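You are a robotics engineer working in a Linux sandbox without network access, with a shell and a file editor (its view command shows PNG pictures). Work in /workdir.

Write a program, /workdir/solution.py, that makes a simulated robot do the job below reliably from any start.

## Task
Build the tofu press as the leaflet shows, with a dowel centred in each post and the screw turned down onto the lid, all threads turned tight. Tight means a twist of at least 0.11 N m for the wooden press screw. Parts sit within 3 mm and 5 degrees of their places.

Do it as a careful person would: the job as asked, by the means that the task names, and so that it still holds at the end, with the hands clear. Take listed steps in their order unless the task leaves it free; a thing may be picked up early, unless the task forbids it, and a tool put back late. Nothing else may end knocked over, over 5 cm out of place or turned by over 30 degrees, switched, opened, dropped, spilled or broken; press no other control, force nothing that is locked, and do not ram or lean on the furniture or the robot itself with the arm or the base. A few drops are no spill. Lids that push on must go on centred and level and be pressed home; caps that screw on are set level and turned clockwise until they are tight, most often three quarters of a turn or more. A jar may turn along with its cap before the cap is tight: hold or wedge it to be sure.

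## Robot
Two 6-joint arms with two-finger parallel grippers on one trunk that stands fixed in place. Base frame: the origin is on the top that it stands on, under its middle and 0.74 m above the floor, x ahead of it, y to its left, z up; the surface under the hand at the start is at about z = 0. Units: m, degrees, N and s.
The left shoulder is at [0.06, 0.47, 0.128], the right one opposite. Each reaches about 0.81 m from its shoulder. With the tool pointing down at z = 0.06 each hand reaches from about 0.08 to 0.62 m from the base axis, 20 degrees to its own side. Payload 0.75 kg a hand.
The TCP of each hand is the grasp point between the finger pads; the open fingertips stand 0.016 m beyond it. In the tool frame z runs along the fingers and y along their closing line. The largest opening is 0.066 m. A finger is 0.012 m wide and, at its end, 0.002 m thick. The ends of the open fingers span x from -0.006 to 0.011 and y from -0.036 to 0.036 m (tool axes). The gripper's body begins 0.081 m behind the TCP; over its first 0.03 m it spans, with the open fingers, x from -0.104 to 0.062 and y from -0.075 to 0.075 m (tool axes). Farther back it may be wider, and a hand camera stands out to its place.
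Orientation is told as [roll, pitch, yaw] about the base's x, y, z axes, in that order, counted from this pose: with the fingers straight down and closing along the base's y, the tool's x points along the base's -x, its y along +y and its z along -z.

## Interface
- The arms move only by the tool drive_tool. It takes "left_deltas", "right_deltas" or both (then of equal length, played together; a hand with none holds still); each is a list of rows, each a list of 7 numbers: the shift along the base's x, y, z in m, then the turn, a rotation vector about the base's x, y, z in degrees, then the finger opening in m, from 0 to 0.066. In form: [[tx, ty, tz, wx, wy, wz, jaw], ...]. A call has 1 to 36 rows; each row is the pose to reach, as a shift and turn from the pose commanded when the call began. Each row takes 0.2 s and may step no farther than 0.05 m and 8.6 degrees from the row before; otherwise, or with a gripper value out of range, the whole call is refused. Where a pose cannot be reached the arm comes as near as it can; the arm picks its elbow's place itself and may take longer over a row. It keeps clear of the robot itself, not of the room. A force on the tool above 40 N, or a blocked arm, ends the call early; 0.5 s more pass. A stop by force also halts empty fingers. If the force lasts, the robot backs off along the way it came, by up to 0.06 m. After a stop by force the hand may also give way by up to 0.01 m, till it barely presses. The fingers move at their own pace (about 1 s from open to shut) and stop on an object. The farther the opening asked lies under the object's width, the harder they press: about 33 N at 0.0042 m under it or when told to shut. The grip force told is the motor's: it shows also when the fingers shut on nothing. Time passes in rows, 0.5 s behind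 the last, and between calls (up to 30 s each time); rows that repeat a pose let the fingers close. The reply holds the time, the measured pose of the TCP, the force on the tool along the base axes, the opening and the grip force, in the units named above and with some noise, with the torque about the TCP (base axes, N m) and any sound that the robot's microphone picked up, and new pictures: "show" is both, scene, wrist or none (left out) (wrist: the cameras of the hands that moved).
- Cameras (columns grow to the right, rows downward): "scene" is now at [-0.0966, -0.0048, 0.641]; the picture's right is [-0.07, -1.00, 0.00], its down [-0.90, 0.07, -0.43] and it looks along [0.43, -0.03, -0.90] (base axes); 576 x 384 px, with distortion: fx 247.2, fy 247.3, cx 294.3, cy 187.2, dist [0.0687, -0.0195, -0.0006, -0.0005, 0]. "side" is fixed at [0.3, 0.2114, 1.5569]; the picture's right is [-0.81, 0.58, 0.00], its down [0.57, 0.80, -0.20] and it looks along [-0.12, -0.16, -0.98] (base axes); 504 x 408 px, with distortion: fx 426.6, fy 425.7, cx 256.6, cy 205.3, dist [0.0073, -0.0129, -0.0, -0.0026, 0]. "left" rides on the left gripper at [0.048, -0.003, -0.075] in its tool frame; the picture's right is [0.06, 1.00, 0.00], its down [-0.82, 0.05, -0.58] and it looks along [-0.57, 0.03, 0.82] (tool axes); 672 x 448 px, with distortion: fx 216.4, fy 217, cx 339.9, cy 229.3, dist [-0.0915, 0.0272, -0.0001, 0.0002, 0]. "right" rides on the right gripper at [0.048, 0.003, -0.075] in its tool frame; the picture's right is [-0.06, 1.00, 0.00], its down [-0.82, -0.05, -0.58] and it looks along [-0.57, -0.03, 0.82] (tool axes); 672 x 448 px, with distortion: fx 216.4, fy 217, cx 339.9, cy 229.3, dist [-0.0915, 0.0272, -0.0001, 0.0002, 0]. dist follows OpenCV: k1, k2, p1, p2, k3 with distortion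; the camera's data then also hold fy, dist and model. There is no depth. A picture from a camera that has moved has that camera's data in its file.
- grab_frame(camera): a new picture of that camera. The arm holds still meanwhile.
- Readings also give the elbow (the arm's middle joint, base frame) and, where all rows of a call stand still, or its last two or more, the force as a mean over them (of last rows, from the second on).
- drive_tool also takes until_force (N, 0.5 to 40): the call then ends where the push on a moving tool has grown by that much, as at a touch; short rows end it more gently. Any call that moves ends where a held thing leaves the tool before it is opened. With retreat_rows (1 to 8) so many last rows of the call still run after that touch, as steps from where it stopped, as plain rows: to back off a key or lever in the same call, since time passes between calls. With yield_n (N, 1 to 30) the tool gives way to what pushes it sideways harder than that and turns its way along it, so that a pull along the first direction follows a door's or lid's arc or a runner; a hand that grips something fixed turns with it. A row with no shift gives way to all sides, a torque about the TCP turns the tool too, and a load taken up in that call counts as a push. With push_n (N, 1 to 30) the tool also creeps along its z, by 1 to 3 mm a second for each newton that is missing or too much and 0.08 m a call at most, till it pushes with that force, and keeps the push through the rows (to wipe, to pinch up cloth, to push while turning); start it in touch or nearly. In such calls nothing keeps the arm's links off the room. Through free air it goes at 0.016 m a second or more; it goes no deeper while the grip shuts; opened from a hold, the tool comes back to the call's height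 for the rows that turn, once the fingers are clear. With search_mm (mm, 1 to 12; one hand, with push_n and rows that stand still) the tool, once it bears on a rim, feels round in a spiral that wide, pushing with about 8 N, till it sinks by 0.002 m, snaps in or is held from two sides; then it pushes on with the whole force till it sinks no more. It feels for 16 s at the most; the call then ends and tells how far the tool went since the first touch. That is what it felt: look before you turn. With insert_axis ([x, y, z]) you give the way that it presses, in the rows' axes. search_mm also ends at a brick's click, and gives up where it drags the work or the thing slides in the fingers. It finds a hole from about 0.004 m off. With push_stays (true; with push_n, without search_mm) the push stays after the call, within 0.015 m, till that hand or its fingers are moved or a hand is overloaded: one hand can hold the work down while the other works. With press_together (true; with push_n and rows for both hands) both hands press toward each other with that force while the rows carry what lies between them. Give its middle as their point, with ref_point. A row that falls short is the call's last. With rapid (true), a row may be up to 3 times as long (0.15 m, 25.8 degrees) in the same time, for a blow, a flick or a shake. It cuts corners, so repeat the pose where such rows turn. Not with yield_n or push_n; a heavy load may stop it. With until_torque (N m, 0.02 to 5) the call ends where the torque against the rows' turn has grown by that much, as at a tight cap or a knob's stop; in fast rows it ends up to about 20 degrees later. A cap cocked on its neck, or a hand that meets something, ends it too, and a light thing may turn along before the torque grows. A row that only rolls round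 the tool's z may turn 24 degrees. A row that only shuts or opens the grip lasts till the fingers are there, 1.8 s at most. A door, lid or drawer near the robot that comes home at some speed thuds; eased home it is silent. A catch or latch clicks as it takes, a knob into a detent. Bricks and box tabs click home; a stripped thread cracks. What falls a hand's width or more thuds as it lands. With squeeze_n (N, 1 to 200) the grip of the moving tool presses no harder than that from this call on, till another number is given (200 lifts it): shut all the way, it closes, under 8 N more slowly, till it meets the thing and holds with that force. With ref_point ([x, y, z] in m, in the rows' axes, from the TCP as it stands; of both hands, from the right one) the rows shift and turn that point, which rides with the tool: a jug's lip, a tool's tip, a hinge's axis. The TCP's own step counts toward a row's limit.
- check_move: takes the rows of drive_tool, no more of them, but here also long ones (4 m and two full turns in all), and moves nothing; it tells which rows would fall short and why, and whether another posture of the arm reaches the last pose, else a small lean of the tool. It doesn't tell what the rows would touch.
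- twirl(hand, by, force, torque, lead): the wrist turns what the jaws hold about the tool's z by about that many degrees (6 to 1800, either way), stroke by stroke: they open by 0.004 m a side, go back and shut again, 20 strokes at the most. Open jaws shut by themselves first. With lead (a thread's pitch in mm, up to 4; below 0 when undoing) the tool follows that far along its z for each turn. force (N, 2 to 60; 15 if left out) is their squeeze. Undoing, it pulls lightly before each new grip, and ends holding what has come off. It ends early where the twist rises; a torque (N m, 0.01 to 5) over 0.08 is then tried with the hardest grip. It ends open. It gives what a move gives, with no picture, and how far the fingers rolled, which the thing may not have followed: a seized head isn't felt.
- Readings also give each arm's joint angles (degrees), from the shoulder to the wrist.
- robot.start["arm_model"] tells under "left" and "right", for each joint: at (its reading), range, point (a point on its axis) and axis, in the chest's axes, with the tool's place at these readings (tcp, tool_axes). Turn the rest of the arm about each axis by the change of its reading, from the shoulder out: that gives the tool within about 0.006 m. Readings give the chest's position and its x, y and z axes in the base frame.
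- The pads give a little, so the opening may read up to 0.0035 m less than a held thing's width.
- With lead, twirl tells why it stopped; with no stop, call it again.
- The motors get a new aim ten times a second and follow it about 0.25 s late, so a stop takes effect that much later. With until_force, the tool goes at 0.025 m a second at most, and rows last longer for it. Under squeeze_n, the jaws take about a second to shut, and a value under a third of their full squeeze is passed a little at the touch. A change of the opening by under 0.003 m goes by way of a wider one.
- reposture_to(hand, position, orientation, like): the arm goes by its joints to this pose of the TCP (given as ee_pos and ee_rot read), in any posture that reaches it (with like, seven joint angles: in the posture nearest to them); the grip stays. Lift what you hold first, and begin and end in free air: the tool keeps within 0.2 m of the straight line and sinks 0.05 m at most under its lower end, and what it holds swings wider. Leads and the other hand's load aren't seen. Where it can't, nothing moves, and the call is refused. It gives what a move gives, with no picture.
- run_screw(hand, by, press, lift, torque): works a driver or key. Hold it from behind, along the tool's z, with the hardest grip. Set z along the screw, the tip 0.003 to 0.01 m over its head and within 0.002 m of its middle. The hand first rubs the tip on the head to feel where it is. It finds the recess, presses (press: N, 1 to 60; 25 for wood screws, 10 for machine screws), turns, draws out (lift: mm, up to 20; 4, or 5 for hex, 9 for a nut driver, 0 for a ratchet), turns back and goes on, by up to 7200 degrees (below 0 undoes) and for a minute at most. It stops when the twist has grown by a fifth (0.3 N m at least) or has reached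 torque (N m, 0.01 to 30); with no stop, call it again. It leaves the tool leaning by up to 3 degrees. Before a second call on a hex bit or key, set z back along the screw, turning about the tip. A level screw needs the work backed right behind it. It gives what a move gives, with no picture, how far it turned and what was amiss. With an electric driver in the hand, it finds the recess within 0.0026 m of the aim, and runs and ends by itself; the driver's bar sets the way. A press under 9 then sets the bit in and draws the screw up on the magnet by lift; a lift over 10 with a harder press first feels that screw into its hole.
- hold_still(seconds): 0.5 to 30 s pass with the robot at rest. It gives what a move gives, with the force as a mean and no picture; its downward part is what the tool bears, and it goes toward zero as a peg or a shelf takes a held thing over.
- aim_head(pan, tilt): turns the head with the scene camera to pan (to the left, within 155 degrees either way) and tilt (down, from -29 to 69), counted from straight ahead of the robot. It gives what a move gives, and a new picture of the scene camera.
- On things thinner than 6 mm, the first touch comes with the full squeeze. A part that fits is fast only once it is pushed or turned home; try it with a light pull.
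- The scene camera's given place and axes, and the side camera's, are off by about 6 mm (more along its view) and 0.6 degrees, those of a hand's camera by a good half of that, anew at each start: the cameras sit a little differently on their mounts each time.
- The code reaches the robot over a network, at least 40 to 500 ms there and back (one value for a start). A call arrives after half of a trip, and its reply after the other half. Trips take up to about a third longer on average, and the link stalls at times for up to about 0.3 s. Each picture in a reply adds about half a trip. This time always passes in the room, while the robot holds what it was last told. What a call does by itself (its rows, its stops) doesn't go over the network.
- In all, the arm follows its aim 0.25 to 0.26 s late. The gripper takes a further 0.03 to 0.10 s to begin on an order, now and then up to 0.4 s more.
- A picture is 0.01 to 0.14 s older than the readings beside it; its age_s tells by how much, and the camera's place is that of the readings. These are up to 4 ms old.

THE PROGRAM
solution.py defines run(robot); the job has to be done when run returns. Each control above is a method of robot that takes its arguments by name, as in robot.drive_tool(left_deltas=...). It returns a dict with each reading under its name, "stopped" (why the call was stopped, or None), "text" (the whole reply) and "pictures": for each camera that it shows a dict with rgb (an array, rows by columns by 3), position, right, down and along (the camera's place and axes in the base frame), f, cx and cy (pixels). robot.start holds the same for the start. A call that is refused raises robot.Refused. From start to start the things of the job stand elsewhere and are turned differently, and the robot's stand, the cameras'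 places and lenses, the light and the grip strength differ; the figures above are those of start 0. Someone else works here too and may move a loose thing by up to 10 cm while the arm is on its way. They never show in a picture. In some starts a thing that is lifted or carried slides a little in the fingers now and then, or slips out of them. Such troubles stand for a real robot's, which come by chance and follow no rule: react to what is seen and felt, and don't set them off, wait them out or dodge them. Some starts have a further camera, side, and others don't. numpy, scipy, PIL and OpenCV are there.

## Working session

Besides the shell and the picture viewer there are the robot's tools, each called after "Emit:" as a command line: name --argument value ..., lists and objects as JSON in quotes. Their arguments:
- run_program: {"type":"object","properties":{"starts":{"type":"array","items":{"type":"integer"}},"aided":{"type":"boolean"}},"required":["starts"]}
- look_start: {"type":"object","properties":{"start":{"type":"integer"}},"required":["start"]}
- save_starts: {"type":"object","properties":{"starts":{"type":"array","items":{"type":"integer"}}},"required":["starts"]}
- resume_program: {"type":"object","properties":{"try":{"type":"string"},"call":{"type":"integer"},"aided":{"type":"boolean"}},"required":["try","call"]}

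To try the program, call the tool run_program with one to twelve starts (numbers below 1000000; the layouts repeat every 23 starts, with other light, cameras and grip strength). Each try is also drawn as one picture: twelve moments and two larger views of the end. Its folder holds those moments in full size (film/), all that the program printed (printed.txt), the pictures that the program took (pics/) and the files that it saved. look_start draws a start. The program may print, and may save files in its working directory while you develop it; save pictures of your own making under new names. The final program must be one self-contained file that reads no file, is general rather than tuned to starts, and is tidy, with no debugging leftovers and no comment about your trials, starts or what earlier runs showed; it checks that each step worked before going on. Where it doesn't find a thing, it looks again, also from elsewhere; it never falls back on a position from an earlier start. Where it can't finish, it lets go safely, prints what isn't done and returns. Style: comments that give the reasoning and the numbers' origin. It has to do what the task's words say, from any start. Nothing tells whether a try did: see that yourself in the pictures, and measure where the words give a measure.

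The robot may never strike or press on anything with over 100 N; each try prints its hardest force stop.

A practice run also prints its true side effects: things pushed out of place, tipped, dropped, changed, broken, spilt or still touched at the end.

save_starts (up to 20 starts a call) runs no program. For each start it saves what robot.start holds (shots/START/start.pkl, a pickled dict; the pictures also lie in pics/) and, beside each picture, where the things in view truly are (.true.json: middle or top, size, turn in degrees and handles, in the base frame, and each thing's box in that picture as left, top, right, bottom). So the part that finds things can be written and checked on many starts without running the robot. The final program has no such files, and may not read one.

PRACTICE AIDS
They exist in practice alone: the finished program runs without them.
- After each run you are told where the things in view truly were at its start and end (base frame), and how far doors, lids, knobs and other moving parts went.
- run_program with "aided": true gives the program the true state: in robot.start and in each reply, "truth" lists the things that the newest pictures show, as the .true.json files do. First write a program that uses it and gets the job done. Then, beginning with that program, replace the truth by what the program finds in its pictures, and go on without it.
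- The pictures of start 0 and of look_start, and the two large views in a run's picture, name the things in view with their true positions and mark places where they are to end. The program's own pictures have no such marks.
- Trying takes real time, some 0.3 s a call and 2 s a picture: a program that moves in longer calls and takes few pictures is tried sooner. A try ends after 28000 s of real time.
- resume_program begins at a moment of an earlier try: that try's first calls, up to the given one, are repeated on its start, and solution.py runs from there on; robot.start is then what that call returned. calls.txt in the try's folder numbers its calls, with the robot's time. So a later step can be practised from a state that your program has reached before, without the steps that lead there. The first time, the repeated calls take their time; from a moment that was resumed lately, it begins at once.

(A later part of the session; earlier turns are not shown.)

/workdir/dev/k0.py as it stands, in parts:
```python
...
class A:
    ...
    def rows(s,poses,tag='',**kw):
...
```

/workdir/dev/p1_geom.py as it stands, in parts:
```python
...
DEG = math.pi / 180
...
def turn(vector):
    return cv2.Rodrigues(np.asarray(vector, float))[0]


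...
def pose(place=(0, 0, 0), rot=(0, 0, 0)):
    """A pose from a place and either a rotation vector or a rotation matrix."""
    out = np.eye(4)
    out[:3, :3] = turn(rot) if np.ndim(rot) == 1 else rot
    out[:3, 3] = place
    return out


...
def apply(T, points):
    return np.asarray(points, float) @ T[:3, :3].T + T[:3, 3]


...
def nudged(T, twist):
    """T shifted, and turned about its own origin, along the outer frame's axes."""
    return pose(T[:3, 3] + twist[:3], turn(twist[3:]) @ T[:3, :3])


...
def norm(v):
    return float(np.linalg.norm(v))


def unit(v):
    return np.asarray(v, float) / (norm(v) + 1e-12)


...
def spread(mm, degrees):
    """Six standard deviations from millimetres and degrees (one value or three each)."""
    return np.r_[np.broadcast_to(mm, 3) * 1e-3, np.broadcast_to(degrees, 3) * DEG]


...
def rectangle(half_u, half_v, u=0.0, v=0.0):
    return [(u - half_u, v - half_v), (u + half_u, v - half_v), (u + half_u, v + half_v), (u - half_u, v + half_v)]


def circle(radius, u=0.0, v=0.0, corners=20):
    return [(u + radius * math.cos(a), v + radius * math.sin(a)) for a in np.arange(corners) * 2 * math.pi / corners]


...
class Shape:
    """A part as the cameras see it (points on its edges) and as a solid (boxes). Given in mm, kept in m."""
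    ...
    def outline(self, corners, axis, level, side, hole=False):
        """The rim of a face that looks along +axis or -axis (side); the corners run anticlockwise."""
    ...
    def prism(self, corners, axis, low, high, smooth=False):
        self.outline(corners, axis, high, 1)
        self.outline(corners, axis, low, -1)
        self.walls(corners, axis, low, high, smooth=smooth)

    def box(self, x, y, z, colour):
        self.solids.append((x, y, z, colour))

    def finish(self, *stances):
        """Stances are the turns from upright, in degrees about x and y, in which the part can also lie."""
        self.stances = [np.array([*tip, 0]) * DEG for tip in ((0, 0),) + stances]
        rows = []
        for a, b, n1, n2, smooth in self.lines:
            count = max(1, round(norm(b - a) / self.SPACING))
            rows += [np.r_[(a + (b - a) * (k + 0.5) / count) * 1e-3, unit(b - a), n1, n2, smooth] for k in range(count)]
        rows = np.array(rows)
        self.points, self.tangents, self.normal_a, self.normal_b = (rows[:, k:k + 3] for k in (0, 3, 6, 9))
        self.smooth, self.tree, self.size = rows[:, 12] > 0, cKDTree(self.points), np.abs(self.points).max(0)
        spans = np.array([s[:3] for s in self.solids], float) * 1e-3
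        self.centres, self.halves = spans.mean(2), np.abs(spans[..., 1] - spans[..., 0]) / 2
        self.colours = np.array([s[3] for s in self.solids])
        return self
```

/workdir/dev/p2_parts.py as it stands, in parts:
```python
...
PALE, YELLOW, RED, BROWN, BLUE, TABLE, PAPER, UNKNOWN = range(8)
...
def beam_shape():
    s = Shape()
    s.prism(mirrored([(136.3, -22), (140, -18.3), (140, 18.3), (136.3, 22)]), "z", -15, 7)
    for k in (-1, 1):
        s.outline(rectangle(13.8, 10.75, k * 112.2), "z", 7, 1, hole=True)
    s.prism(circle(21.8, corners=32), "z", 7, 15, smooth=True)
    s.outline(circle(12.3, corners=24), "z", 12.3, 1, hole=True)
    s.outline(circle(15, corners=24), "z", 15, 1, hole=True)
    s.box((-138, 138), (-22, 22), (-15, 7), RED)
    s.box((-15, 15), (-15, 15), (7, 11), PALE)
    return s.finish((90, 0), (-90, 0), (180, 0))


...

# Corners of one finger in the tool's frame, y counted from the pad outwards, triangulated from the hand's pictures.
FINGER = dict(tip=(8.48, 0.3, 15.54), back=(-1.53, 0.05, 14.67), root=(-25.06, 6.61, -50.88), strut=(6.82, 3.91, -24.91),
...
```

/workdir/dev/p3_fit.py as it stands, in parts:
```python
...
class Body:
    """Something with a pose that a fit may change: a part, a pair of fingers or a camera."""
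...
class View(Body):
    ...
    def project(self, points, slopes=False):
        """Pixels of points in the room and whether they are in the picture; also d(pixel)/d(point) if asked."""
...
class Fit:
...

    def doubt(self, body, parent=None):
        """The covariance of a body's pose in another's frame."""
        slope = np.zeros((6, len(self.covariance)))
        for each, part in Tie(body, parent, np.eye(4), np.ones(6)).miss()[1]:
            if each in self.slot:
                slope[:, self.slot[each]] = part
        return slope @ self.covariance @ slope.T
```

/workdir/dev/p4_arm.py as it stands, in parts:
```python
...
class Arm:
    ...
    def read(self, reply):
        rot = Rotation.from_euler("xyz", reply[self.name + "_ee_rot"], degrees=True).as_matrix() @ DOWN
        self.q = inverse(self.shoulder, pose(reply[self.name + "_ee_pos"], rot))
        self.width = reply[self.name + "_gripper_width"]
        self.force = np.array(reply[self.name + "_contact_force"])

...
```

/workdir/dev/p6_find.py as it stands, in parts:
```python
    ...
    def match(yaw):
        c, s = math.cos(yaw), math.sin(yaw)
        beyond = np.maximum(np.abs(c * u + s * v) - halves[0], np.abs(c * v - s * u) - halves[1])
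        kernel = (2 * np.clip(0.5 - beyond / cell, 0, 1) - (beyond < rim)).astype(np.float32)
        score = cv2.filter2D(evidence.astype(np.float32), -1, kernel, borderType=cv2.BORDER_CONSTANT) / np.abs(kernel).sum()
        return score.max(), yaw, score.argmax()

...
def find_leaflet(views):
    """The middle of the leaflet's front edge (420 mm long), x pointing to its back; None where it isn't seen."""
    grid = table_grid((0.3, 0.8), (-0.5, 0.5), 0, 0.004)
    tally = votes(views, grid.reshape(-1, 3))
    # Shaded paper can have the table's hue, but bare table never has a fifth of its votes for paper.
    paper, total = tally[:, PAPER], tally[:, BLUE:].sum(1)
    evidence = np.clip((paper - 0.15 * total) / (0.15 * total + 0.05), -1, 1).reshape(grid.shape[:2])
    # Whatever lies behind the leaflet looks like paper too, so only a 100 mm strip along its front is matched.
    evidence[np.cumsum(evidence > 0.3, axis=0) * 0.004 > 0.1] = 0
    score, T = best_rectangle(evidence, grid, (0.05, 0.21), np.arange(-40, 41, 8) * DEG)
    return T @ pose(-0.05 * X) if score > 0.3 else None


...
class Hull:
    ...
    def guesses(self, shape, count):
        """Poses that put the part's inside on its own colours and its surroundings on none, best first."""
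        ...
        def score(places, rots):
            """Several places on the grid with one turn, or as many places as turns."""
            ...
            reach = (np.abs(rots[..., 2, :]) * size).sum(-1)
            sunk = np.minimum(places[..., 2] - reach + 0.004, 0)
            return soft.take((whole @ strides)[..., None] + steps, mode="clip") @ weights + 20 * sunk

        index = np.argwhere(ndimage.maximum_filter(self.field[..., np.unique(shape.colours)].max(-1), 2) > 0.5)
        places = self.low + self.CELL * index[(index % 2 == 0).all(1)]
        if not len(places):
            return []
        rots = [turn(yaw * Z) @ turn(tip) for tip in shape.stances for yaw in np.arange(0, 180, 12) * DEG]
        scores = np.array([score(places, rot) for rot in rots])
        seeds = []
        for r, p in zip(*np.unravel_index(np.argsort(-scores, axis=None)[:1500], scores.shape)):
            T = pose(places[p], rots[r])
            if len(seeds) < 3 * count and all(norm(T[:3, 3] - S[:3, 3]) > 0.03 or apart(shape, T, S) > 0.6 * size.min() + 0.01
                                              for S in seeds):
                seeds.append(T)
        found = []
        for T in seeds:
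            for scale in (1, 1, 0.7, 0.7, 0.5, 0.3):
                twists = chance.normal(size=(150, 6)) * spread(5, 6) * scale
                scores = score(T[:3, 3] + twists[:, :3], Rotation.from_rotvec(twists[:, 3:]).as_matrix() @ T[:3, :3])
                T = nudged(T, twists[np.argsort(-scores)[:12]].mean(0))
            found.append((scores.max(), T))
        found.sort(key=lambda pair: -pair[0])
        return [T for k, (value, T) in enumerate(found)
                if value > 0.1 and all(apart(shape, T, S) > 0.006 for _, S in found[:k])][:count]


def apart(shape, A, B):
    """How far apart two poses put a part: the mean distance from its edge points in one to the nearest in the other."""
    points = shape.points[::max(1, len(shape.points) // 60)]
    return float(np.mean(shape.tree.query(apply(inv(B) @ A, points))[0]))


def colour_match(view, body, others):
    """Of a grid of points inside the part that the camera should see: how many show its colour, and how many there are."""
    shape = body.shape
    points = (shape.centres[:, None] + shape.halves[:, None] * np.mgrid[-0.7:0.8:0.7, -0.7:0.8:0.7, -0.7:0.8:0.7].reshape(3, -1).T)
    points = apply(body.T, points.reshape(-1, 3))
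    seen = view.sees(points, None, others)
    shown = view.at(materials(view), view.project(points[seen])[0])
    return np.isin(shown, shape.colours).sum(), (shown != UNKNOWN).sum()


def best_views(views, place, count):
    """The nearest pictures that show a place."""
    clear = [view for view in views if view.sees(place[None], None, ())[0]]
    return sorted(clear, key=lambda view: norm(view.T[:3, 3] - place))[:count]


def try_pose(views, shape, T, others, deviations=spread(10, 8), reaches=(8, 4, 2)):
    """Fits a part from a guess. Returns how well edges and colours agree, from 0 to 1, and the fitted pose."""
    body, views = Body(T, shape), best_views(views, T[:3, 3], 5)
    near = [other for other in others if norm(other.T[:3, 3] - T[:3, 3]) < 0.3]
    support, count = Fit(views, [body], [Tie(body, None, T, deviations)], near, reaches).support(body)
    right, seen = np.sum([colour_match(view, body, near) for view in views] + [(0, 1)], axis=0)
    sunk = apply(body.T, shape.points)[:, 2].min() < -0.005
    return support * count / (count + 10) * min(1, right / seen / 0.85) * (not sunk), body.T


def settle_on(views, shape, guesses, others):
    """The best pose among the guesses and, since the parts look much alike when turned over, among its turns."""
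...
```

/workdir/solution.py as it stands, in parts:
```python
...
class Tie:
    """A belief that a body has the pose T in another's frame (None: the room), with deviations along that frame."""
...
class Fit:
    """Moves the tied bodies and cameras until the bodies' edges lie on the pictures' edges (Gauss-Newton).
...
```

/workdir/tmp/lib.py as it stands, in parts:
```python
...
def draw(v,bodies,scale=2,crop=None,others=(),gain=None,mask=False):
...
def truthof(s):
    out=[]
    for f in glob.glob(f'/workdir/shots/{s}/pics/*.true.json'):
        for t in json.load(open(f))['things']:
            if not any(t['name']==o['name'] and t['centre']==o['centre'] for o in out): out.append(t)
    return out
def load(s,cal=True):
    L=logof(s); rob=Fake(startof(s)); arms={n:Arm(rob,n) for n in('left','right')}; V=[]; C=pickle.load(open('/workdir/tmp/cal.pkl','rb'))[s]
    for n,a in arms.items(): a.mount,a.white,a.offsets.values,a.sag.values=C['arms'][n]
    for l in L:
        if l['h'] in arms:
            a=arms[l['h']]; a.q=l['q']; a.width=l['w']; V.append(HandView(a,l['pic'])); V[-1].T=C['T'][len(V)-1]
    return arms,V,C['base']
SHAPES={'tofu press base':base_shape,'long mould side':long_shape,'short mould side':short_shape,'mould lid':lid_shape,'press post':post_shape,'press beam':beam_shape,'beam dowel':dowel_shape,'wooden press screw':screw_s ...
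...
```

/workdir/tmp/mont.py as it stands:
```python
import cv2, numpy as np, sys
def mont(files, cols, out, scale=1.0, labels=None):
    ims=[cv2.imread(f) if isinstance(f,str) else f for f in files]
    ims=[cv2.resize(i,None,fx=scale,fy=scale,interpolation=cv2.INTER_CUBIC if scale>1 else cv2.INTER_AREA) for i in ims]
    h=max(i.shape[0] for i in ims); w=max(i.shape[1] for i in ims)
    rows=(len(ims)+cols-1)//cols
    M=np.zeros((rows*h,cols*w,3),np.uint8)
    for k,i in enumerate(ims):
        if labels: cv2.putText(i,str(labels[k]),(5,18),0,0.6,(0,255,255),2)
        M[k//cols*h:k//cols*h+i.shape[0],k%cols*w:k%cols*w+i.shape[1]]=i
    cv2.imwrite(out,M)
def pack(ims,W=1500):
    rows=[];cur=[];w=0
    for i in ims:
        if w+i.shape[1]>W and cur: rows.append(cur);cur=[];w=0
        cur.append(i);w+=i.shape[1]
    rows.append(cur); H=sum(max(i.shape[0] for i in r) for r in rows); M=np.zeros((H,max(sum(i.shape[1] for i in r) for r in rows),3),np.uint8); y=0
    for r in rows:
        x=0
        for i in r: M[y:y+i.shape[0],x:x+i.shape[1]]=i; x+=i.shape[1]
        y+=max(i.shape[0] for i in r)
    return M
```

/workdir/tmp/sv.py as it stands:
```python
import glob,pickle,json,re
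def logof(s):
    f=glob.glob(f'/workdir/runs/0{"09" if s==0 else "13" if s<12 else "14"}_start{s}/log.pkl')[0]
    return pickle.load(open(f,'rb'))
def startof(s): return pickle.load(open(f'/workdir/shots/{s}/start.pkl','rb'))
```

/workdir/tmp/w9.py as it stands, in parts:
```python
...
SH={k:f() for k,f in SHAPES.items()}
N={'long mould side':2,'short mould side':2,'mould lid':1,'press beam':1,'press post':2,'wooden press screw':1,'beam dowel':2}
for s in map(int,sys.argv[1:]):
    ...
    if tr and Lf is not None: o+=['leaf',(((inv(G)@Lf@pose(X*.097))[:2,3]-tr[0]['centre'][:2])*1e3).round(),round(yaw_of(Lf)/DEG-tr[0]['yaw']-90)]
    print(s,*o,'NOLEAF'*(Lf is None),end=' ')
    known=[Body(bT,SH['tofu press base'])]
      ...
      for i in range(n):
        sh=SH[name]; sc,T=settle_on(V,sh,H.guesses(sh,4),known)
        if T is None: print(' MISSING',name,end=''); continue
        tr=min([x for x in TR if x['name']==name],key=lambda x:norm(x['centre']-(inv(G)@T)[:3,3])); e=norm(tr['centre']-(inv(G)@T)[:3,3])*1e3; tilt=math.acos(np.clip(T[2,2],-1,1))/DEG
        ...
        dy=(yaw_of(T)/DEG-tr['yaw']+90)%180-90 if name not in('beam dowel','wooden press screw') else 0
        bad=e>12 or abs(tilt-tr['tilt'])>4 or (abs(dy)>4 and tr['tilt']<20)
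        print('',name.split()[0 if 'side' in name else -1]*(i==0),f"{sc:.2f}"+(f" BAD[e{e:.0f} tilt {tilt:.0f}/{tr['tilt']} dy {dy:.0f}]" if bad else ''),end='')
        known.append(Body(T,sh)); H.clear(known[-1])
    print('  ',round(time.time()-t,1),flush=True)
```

View /workdir/tmp/a.png

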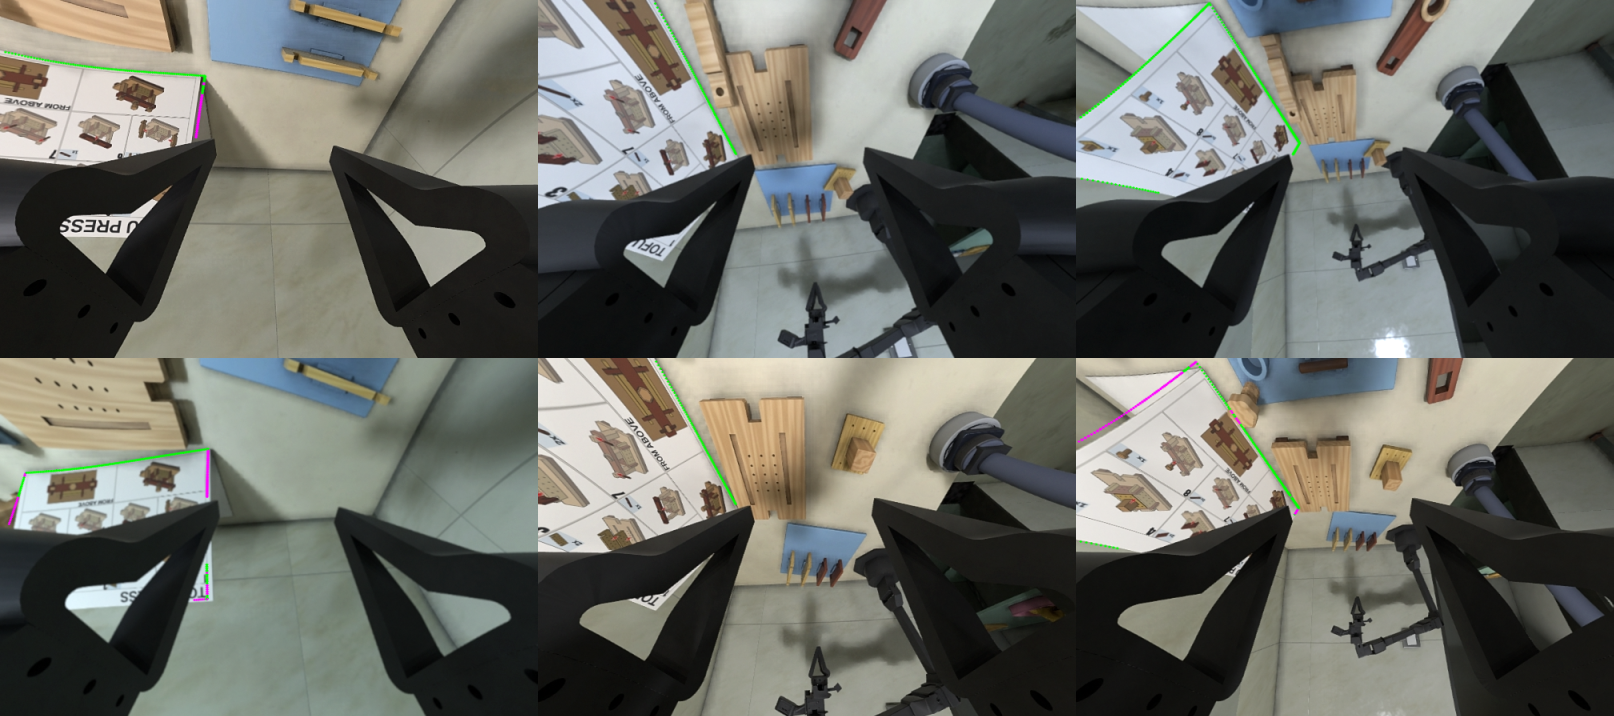

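```bash
cd /workdir; python3 - <<'E'
s=open('dev/p6_find.py').read()
a=s.index("def try_pose"); 
s=s[:a]+'''class Sighting:
    """A part fitted from a guess: its pose, how well edges and colours agree (0 to 1), and how much edge it explains."""

    def __init__(self, views, shape, guess, others, deviations=spread(10, 8), reaches=(8, 4, 2)):
        body = Body(guess, shape)
        near = [other for other in others if norm(other.T[:3, 3] - guess[:3, 3]) < 0.3]
        support, count = Fit(views, [body], [Tie(body, None, guess, deviations)], near, reaches).support(body)
        right, seen = np.sum([colour_match(view, body, near) for view in views] + [(0, 1)], axis=0)
        self.T, self.views = body.T, views
        self.quality = support * count / (count + 10) * min(1, right / seen / 0.85)
        if apply(body.T, shape.points)[:, 2].min() < -0.006:
            self.quality = 0
        self.merit = (self.quality - 0.45) * count if self.quality > 0.45 else self.quality - 0.45


def best_sighting(views, shape, guesses, others):
    """The best fit from the guesses. The parts look much alike when turned over, so its turns are tried as well."""
    def merit(sighting):
        return sighting.merit

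    chance = np.random.default_rng(0)
    best = max((Sighting(best_views(views, T[:3, 3], 6), shape, T, others) for T in guesses),
               key=lambda sighting: sighting.quality, default=None)
    if best is None:
        return None
    turns = [math.pi * X, math.pi * Y] + [math.pi / 2 * Z] * int(shape.size[2] > 0.6 * shape.size.max())
    for attempt in range(5):
        # A turned part keeps its bulk in place, which isn't the middle of its box.
        starts = [best.T @ pose(shape.bulk, rot) @ pose(-shape.bulk) for rot in turns]
        if best.quality < 0.75:
            starts += [nudged(best.T, chance.normal(size=6) * spread(5, 8)) for _ in range(4)]
        before, best = best, max([best] + [Sighting(best.views, shape, T, others) for T in starts], key=merit)
        if best.merit < 1.05 * before.merit and (best.quality > 0.75 or attempt > 1):
            break
    return best
'''
s=s.replace('''"""The middle of the leaflet's front edge (420 mm long), x pointing to its back; None where it isn't seen."""''','''"""The leaflet's pose, or None where it isn't seen."""''')
s=s.replace('''    return T @ pose(-0.05 * X) if score > 0.3 else None
''','''    if score < 0.25:
        return None
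    fits = []
    for aside in (0, -0.02, 0.02):
        sheet = Body(T @ pose([-0.05, aside, 0]), leaflet_shape())
        fit = Fit(views, [sheet], [Tie(sheet, None, sheet.T, spread((15, 15, 1), (0.1, 0.1, 2)))], reaches=(12, 6, 3))
        fits.append((fit.support(sheet)[0], sheet.T))
    return max(fits, key=lambda pair: pair[0])[1]
''')
open('dev/p6_find.py','w').write(s)
s=open('dev/p1_geom.py').read()
s=s.replace('''        self.colours = ''','''        self.bulk = np.average(self.centres, axis=0, weights=self.halves.prod(1))
        self.colours = ''')
open('dev/p1_geom.py','w').write(s)
s=open('dev/p2_parts.py').read()
s=s.replace('''# Corners of one finger''','''def leaflet_shape():
    """An A3 sheet that leans back by 30 degrees on a stand; the origin is under the middle of its lower edge."""
    s = Shape()
    corners = [np.array(corner) for corner in ((0, -210, 6.5), (0, 210, 6.5), (148, 210, 264), (148, -210, 264))]
    s.lines = [(a, b, unit([-0.87, 0, 0.5]), unit([0.87, 0, -0.5]), False) for a, b in zip(corners, np.roll(corners, 1, 0))]
    for step in range(12):
        s.box((1 + 12.7 * step, 195), (-209, 209), (0, 6.5 + 22 * step), PAPER)
    return s.finish()


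# Corners of one finger''')
open('dev/p2_parts.py','w').write(s)
s=open('tmp/w9.py').read()
s=s.replace("N={'long mould side':2,'short mould side':2,'mould lid':1,'press beam':1,","N={'press beam':1,'mould lid':1,'long mould side':2,'short mould side':2,")
s=s.replace("sc,T=settle_on(V,sh,H.guesses(sh,4),known)\n        if T is None: print(' MISSING',name,end=''); continue","S=best_sighting(V,sh,H.guesses(sh,4),known)\n        if S is None: print(' MISSING',name,end=''); continue\n        sc,T=S.quality,S.T")
s=s.replace("bad=e>12","bad=e>18")
s=s.replace("print(s,*o,'NOLEAF'","print(s,*o[4:],'NOLEAF'")
s=s.replace("    print('  ',round(time.time()-t,1),flush=True)","    print('  ',round(time.time()-t,1),flush=True); pickle.dump(dict(parts=[([k for k in SH if SH[k] is b.shape][0],b.T) for b in known],boards=B,leaf=Lf),open(f'tmp/det{s}.pkl','wb'))")
open('tmp/w9.py','w').write(s)
E
python3 tmp/w9.py $(seq 0 11) > tmp/o1.txt 2>&1 & python3 tmp/w9.py $(seq 12 22) > tmp/o2.txt 2>&1; wait; cat tmp/o1.txt tmp/o2.txt
```

```text
0 leaf [ 1. -0.] 0  11.8 beam 0.76 BAD[e24 tilt 178/0 dy -1] lid 0.87 long 0.83  0.78 short 0.82  0.80 post 0.77  0.82 screw 0.86 dowel 0.89  0.88   30.7
1 leaf [ 1. -1.] 0  10.8 beam 0.75 BAD[e16 tilt 177/0 dy -0] lid 0.90 long 0.83  0.83 short 0.80  0.87 post 0.82  0.84 screw 0.91 dowel 0.90  0.90   30.1
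2 leaf [1. 1.] 0  9.9 beam 0.79 lid 0.89 long 0.82  0.78 short 0.83  0.81 post 0.86  0.84 screw 0.87 dowel 0.92  0.91   28.5
3 leaf [ 1. -0.] 0  9.9 beam 0.77 BAD[e18 tilt 178/0 dy 0] lid 0.45 BAD[e4 tilt 87/11 dy 2] long 0.84  0.82 short 0.77 BAD[e2 tilt 4/0 dy -0]  0.79 post 0.77  0.80 screw 0.89 dowel 0.90  0.89   35.4
4 leaf [ 1. -0.] 0  10.6 beam 0.81 lid 0.91 long 0.84  0.84 short 0.87  0.83 post 0.81  0.83 screw 0.87 dowel 0.91  0.89   31.1
5 leaf [1. 0.] 0  11.6 beam 0.86 lid 0.87 long 0.86  0.85 short 0.80  0.82 post 0.83  0.00 BAD[e174 tilt 89/62 dy -17] screw 0.86 dowel 0.92  0.89   33.5
6 leaf [ 1. -0.] 0  9.4 beam 0.75 lid 0.89 long 0.87  0.77 short 0.78  0.77 post 0.85  0.88 screw 0.90 dowel 0.91  0.88   31.8
7 leaf [1. 3.] 1  10.0 beam 0.81 lid 0.88 long 0.80  0.80 short 0.88  0.87 post 0.81  0.87 screw 0.91 dowel 0.92  0.89   28.0
8 leaf [ 0. -2.] 0  9.7 beam 0.58 BAD[e8 tilt 3/31 dy -0] lid 0.84 long 0.82  0.72 BAD[e12 tilt 179/0 dy -0] short 0.78  0.85 post 0.79  0.84 screw 0.87 dowel 0.92  0.91   32.4
9  8.8 beam 0.83 lid 0.88 long 0.81  0.82 short 0.86  0.83 post 0.85  0.40 BAD[e273 tilt 94/0 dy 64] screw 0.91 dowel 0.93  0.91   31.2
10 leaf [ 0. -2.] 0  9.3 beam 0.77 lid 0.87 long 0.78  0.73 short 0.72  0.65 post 0.81  0.77 screw 0.84 dowel 0.91  0.90   30.6
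11 leaf [ 2. -5.] -1  8.8 beam 0.81 lid 0.90 long 0.86  0.83 short 0.85  0.75 post 0.83  0.79 screw 0.88 dowel 0.93  0.90   22.2
12 leaf [2. 1.] 0  12.3 beam 0.83 lid 0.90 long 0.81  0.77 short 0.84  0.81 post 0.82  0.80 screw 0.84 dowel 0.92  0.91   32.9
13 leaf [1. 3.] 1  10.8 beam 0.80 lid 0.88 long 0.70 BAD[e11 tilt 178/0 dy -0]  0.81 short 0.81  0.68 post 0.87  0.82 screw 0.87 dowel 0.90  0.89   31.4
14  10.3 beam 0.75 BAD[e18 tilt 176/21 dy 0] lid 0.90 long 0.82  0.79 short 0.74  0.79 post 0.89  0.78 screw 0.88 dowel 0.90  0.89   31.6
15 leaf [ 1. -1.] 0  13.8 beam 0.73 lid 0.90 long 0.83  0.83 short 0.74  0.80 post 0.87  0.77 screw 0.82 dowel 0.89  0.83   35.8
16 leaf [0. 2.] 0  9.9 beam 0.79 lid 0.86 long 0.79  0.80 short 0.88  0.78 post 0.88  0.85 screw 0.85 dowel 0.93  0.90   27.4
17 leaf [1. 1.] 0  11.9 beam 0.84 lid 0.88 long 0.84  0.84 short 0.79  0.73 post 0.86  0.84 screw 0.87 dowel 0.92  0.92   32.3
18 leaf [-0.  2.] 0  9.6 beam 0.81 lid 0.48 BAD[e3 tilt 88/8 dy 1] long 0.83  0.65 BAD[e19 tilt 177/0 dy 1] short 0.79  0.81 post 0.86  0.83 screw 0.87 dowel 0.92  0.90   32.6
19 leaf [1. 0.] 0  9.0 beam 0.51 BAD[e8 tilt 94/0 dy 0] lid 0.89 long 0.75  0.76 short 0.81  0.75 post 0.80  0.82 screw 0.86 dowel 0.90  0.91   29.3
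20 leaf [ 1. -4.] 0  9.2 beam 0.76 BAD[e25 tilt 177/4 dy -1] lid 0.91 long 0.89  0.89 short 0.86  0.87 post 0.86  0.90 screw 0.87 dowel 0.87  0.87   30.7
21 leaf [-0. -2.] 0  10.0 beam 0.77 BAD[e36 tilt 178/0 dy -0] lid 0.88 long 0.87  0.83 short 0.89  0.82 post 0.85  0.84 screw 0.85 dowel 0.89  0.88   29.0
22 leaf [3. 3.] 1  8.8 beam 0.74 lid 0.91 long 0.81  0.81 short 0.78  0.67 post 0.92  0.70 screw 0.85 dowel 0.92  0.91   31.1
```

```bash
cd /workdir; cat > tmp/w11.py <<'E'
exec(open('/workdir/tmp/lib.py').read())
SH={k:f() for k,f in SHAPES.items()}; ims=[]
for a in sys.argv[1:]:
    s,name,i=a.split(':'); s=int(s); arms,V,bT=load(s); D=pickle.load(open(f'tmp/det{s}.pkl','rb'))
    n,T=[p for p in D['parts'] if name in p[0]][int(i)]; b=Body(T,SH[n]); print(a,T[:3,3]*1e3)
    for v in best_views(V,T[:3,3],3): ims.append(draw(v,[b],2,crop=15))
cv2.imwrite('tmp/a.png',pack(ims,1600))
E
python3 tmp/w11.py 0:beam:0 21:beam:0 8:beam:0 18:long:1 13:long:0 10:short:1
```

```text
0:beam:0 [ 267.28 -287.42   21.53]
21:beam:0 [ 270.47 -379.47   20.51]
8:beam:0 [ 213.64 -259.84   15.91]
18:long:1 [348.55 452.4   58.35]
13:long:0 [435.39 474.28  37.88]
10:short:1 [208.15 484.37  34.79]
```

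View /workdir/tmp/a.png

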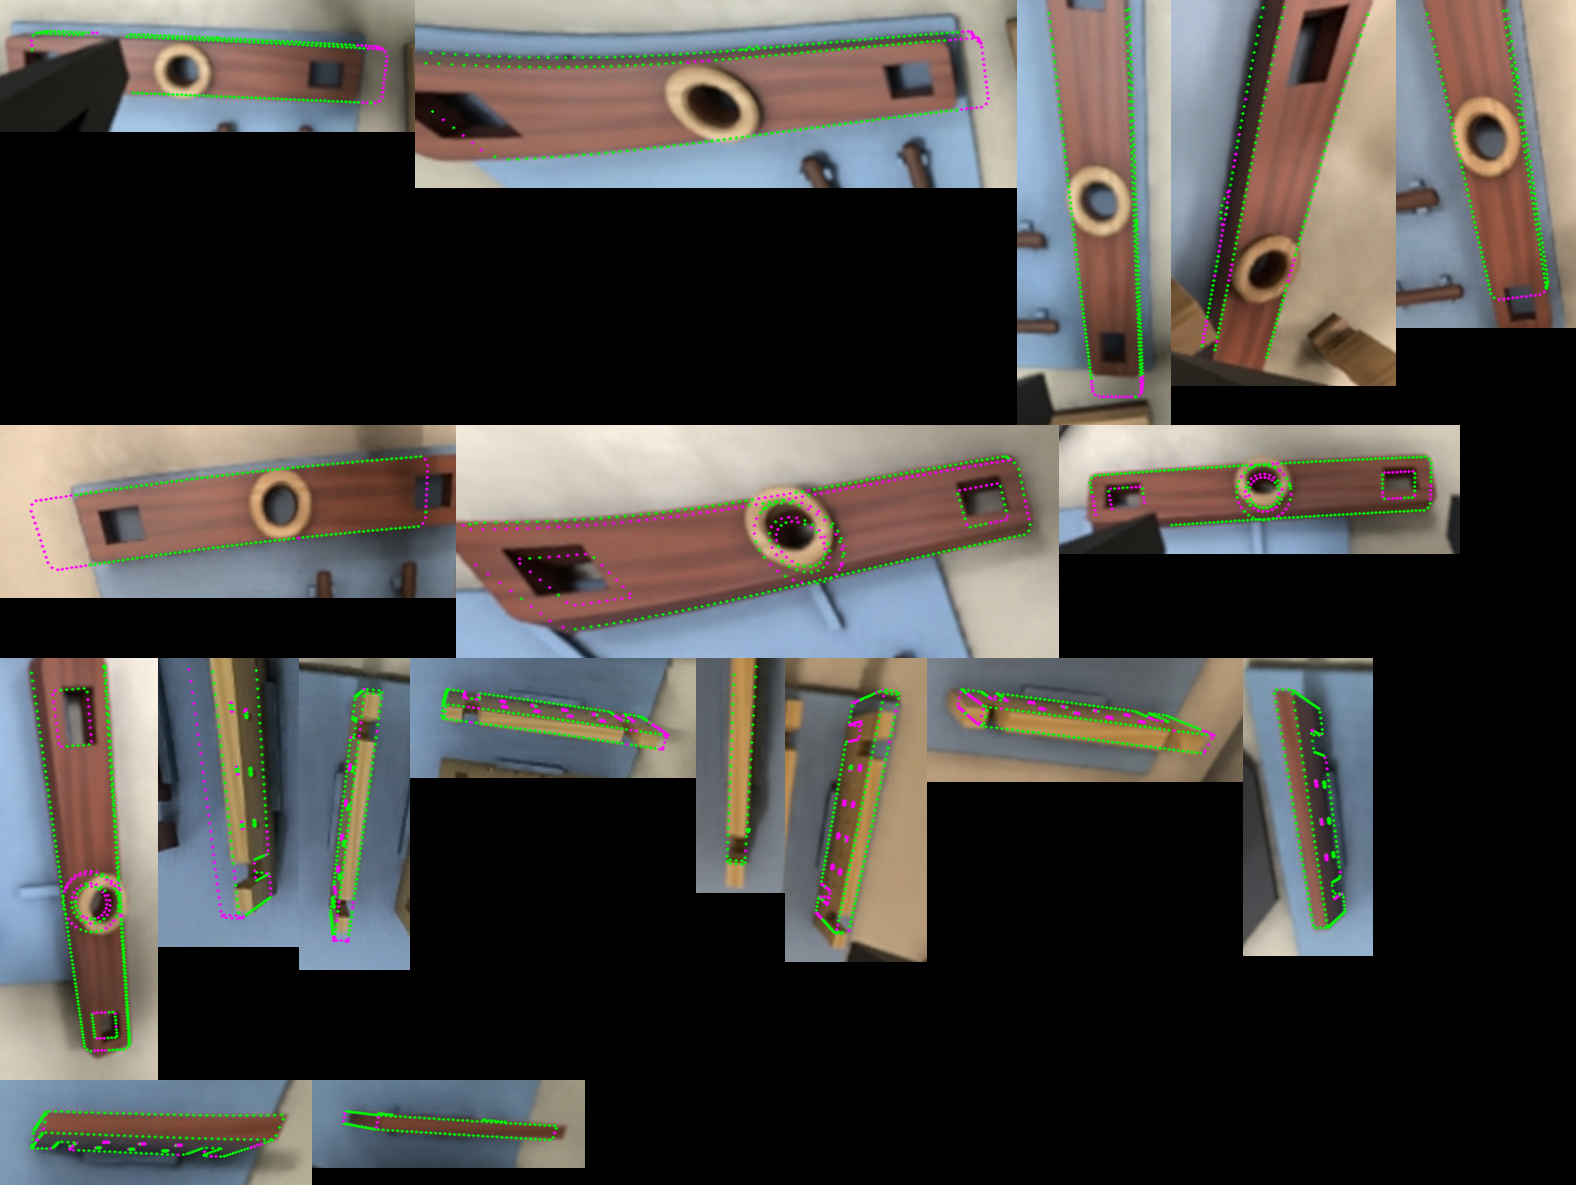

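```bash
cd /workdir; python3 - <<'E'
s=open('dev/p3_fit.py').read()
s=s.replace('''    def doubt(self''','''    def weakest(self, body):
        """The support for the body's place along the direction in which it has the least: a part slid along
        its length keeps its long edges on the picture's, but not its ends."""
        found, wanted = 1e-3 * np.eye(3), 1e-3 * np.eye(3)
        for edges in self.edges:
            if edges.body is body:
                _, weight, slope, _ = edges.match(0.9)
                slope /= np.linalg.norm(slope, axis=1, keepdims=True)
                found += 1.15 * slope.T @ (weight[:, None] * slope)
                wanted += slope.T @ (edges.share[:, None] * slope)
        return float(np.linalg.eigvals(np.linalg.solve(wanted, found)).real.min())

    def doubt(self''')
open('dev/p3_fit.py','w').write(s)
s=open('dev/p6_find.py').read()
s=s.replace('''        support, count = Fit(views, [body], [Tie(body, None, guess, deviations)], near, reaches).support(body)
''','''        fit = Fit(views, [body], [Tie(body, None, guess, deviations)], near, reaches)
        support, count = fit.support(body)
''').replace("self.quality = support * count","self.quality = (support + fit.weakest(body)) / 2 * count")
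s=s.replace('''        if best.quality < 0.75:
            starts += [nudged(best.T, chance.normal(size=6) * spread(5, 8)) for _ in range(4)]
''','''        if best.quality < 0.78:
            starts += [best.T @ pose(k * 0.012 * length) for k in (-2, -1, 1, 2)]
            starts += [best.T @ pose(rot=k * 25 * DEG * length) for k in (-1, 1)]
            starts += [nudged(best.T, chance.normal(size=6) * spread(6, 8)) for _ in range(3)]
''').replace("    for attempt in range(5):","    length = np.eye(3)[shape.size.argmax()]\n    for attempt in range(6):")
s=s.replace("(best.quality > 0.75 or attempt > 1)","(best.quality > 0.7 or attempt > 1)")
a=s.index("        scores = np.array([score(places, rot)"); b=s.index("        found = []\n        for T in seeds")
s=s[:a].replace('''        rots = [turn(yaw * Z) @ turn(tip) for tip in shape.stances for yaw in np.arange(0, 180, 12) * DEG]
''','')+'''        seeds = []
        for tip in shape.stances:
            rots = [turn(yaw * Z) @ turn(tip) for yaw in np.arange(0, 180, 12) * DEG]
            scores = np.array([score(places, rot) for rot in rots])
            for _ in range(count):
                r, p = np.unravel_index(scores.argmax(), scores.shape)
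                seeds.append(pose(places[p], rots[r]))
                scores[:, np.linalg.norm(places - places[p], axis=1) < 0.04] = -1
'''+s[b:]
s=s.replace('''        found.sort(key=lambda pair: -pair[0])
        return [T for k, (value, T) in enumerate(found)
                if value > 0.1 and all(apart(shape, T, S) > 0.006 for _, S in found[:k])][:count]
''','''        # Upright is by far the likeliest stance, so its guesses are always kept.
        rest = sorted(found[count:], key=lambda pair: -pair[0])[:2 * count]
        return [T for value, T in found[:count] + rest if value > 0.1]
''')
a=s.index("def apart("); b=s.index("def colour_match")
s=s[:a]+s[b:]
open('dev/p6_find.py','w').write(s)
s=open('dev/p1_geom.py').read()
s=s.replace("self.smooth, self.tree, self.size = rows[:, 12] > 0, cKDTree(self.points), np.abs","self.smooth, self.size = rows[:, 12] > 0, np.abs")
open('dev/p1_geom.py','w').write(s)
s=open('dev/p2_parts.py').read()
s=s.replace('''7, 1, hole=True)
    s.prism(circle(21.8''','''7, 1, hole=True)
        s.outline(rectangle(13.8, 10.75, k * 112.2), "z", -15, -1, hole=True)
    s.outline(circle(12.3, corners=24), "z", -15, -1, hole=True)
    s.prism(circle(21.8''')
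open('dev/p2_parts.py','w').write(s)
E
sed -i 's/H.guesses(sh,4)/H.guesses(sh,3)/' tmp/w9.py
python3 tmp/w9.py $(seq 0 11) > tmp/o1.txt 2>&1 & python3 tmp/w9.py $(seq 12 22) > tmp/o2.txt 2>&1; wait; cat tmp/o1.txt tmp/o2.txt | sed 's/leaf \[[^]]*\]//'
```

```text
0  0  10.8 beam 0.77 lid 0.86 long 0.82  0.76 short 0.77  0.77 post 0.80  0.83 screw 0.84 dowel 0.87  0.85   40.0
1  0  8.6 beam 0.74 lid 0.89 long 0.81  0.81 short 0.84  0.78 post 0.81  0.82 screw 0.91 dowel 0.87  0.87   30.1
2  0  10.9 beam 0.78 lid 0.88 long 0.79  0.75 short 0.80  0.78 post 0.85  0.83 screw 0.85 dowel 0.91  0.90   34.7
3  0  9.6 beam 0.73 lid 0.41 BAD[e4 tilt 89/11 dy 4] long 0.82  0.80 short 0.75  0.73 post 0.75  0.86 screw 0.88 dowel 0.88  0.87   46.3
4  0  9.3 beam 0.80 lid 0.90 long 0.81  0.79 short 0.85  0.79 post 0.78  0.82 screw 0.86 dowel 0.89  0.87   33.4
5  0  12.8 beam 0.84 lid 0.83 long 0.80  0.79 short 0.82  0.81 post 0.82  0.56 BAD[e181 tilt 90/62 dy -0] screw 0.85 dowel 0.91  0.87   44.1
6  0  11.2 beam 0.72 lid 0.84 long 0.84  0.75 short 0.73  0.63 post 0.83  0.85 screw 0.89 dowel 0.90  0.85   45.6
7  1  13.0 beam 0.78 lid 0.87 long 0.78  0.78 short 0.86  0.83 post 0.80  0.86 screw 0.90 dowel 0.91  0.88   45.9
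8  0  12.4 beam 0.82 lid 0.87 long 0.77  0.74 short 0.66  0.76 post 0.78  0.83 screw 0.85 dowel 0.90  0.89   42.9
9  9.2 beam 0.82 lid 0.86 long 0.82  0.80 short 0.81  0.79 post 0.83  0.39 BAD[e262 tilt 89/0 dy 30] screw 0.90 dowel 0.90  0.90   36.3
10  0  10.8 beam 0.74 lid 0.84 long 0.74  0.69 short 0.67  0.60 post 0.79  0.76 screw 0.83 dowel 0.89  0.87   46.2
11  -1  9.2 beam 0.78 lid 0.88 long 0.75  0.79 short 0.84  0.73 post 0.81  0.78 screw 0.86 dowel 0.91  0.87   35.9
12  0  9.7 beam 0.82 lid 0.89 long 0.78  0.72 short 0.83  0.77 post 0.78  0.77 screw 0.82 dowel 0.90  0.90   37.9
13  1  10.3 beam 0.78 lid 0.86 long 0.79  0.77 short 0.78  0.63 post 0.85  0.74 screw 0.85 dowel 0.88  0.86   34.8
14  9.1 beam 0.81 lid 0.88 long 0.71  0.79 short 0.70  0.73 post 0.86  0.82 screw 0.87 dowel 0.88  0.88   41.2
15  0  9.8 beam 0.71 lid 0.89 long 0.79  0.79 short 0.66  0.81 post 0.85  0.75 screw 0.80 dowel 0.86  0.81   37.3
16  0  8.3 beam 0.78 lid 0.84 long 0.82  0.80 short 0.76  0.87 post 0.85  0.82 screw 0.84 dowel 0.91  0.88   29.7
17  0  9.7 beam 0.82 lid 0.87 long 0.79  0.81 short 0.79  0.68 post 0.85  0.83 screw 0.85 dowel 0.91  0.89   42.5
18  0  12.2 beam 0.79 lid 0.42 BAD[e2 tilt 86/8 dy 2] long 0.77  0.77 short 0.78  0.80 post 0.85  0.80 screw 0.87 dowel 0.89  0.87   59.2
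19  0  14.5 beam 0.79 lid 0.83 long 0.76  0.68 short 0.70  0.43 BAD[e802 tilt 11/0 dy -10] post 0.78  0.81 screw 0.84 dowel 0.89  0.88   57.4
20  0  12.5 beam 0.78 lid 0.90 long 0.88  0.88 short 0.84  0.81 post 0.84  0.87 screw 0.86 dowel 0.83  0.83   35.6
21  0  8.8 beam 0.82 lid 0.87 long 0.82  0.79 short 0.77  0.78 post 0.84  0.82 screw 0.82 dowel 0.87  0.85   32.7
22  1  10.3 beam 0.73 lid 0.90 long 0.79  0.79 short 0.64  0.77 post 0.91  0.72 screw 0.84 dowel 0.91  0.90   42.9
```

```bash
cd /workdir; cat > tmp/w12.py <<'E'
exec(open('/workdir/tmp/lib.py').read())
SH={k:f() for k,f in SHAPES.items()}; ims=[]
for a in sys.argv[1:]:
    s,name,i=a.split(':'); s=int(s); arms,V,bT=load(s); D=pickle.load(open(f'tmp/det{s}.pkl','rb'))
    ts=[t for t in truthof(s) if name in t['name'] and 'leaf' not in t['name']]; t=ts[int(i)]; print(a,[(t['centre'],t['yaw'],t['tilt'],t['foot_top_z']) for t in ts])
    B=[Body(T,SH[n]) for n,T in D['parts'] if name in n]; c=np.array(t['centre'])
    for v in best_views(V,c,4):
        im=draw(v,B,2); p=(v.project(c[None])[0][0]*2).astype(int); x,y=np.maximum(p-[200,140],0); ims.append(im[y:y+280,x:x+400])
cv2.imwrite('tmp/a.png',pack(ims,1600))
E
python3 tmp/w12.py 3:lid:0 18:lid:0 5:post:0 5:post:1 9:post:0 9:post:1 19:short:1
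```

```text
3:lid:0 [([0.21, 0.218, 0.044], -44.0, 11, [0.0, 0.088])]
18:lid:0 [([0.158, 0.307, 0.043], -94.0, 8, [0.0, 0.087])]
5:post:0 [([0.618, -0.382, 0.082], -16.0, 0, [0.0, 0.164]), ([0.421, -0.112, 0.057], 178.0, 62, [0.0, 0.114])]
5:post:1 [([0.618, -0.382, 0.082], -16.0, 0, [0.0, 0.164]), ([0.421, -0.112, 0.057], 178.0, 62, [0.0, 0.114])]
9:post:0 [([0.075, -0.157, 0.082], -38.0, 0, [0.0, 0.164]), ([0.621, -0.197, 0.016], 90.0, 89, [0.0, 0.032])]
9:post:1 [([0.075, -0.157, 0.082], -38.0, 0, [0.0, 0.164]), ([0.621, -0.197, 0.016], 90.0, 89, [0.0, 0.032])]
19:short:1 [([0.254, 0.506, 0.038], -90.0, 0, [0.01, 0.065]), ([0.194, 0.506, 0.038], -90.0, 0, [0.01, 0.065])]
```

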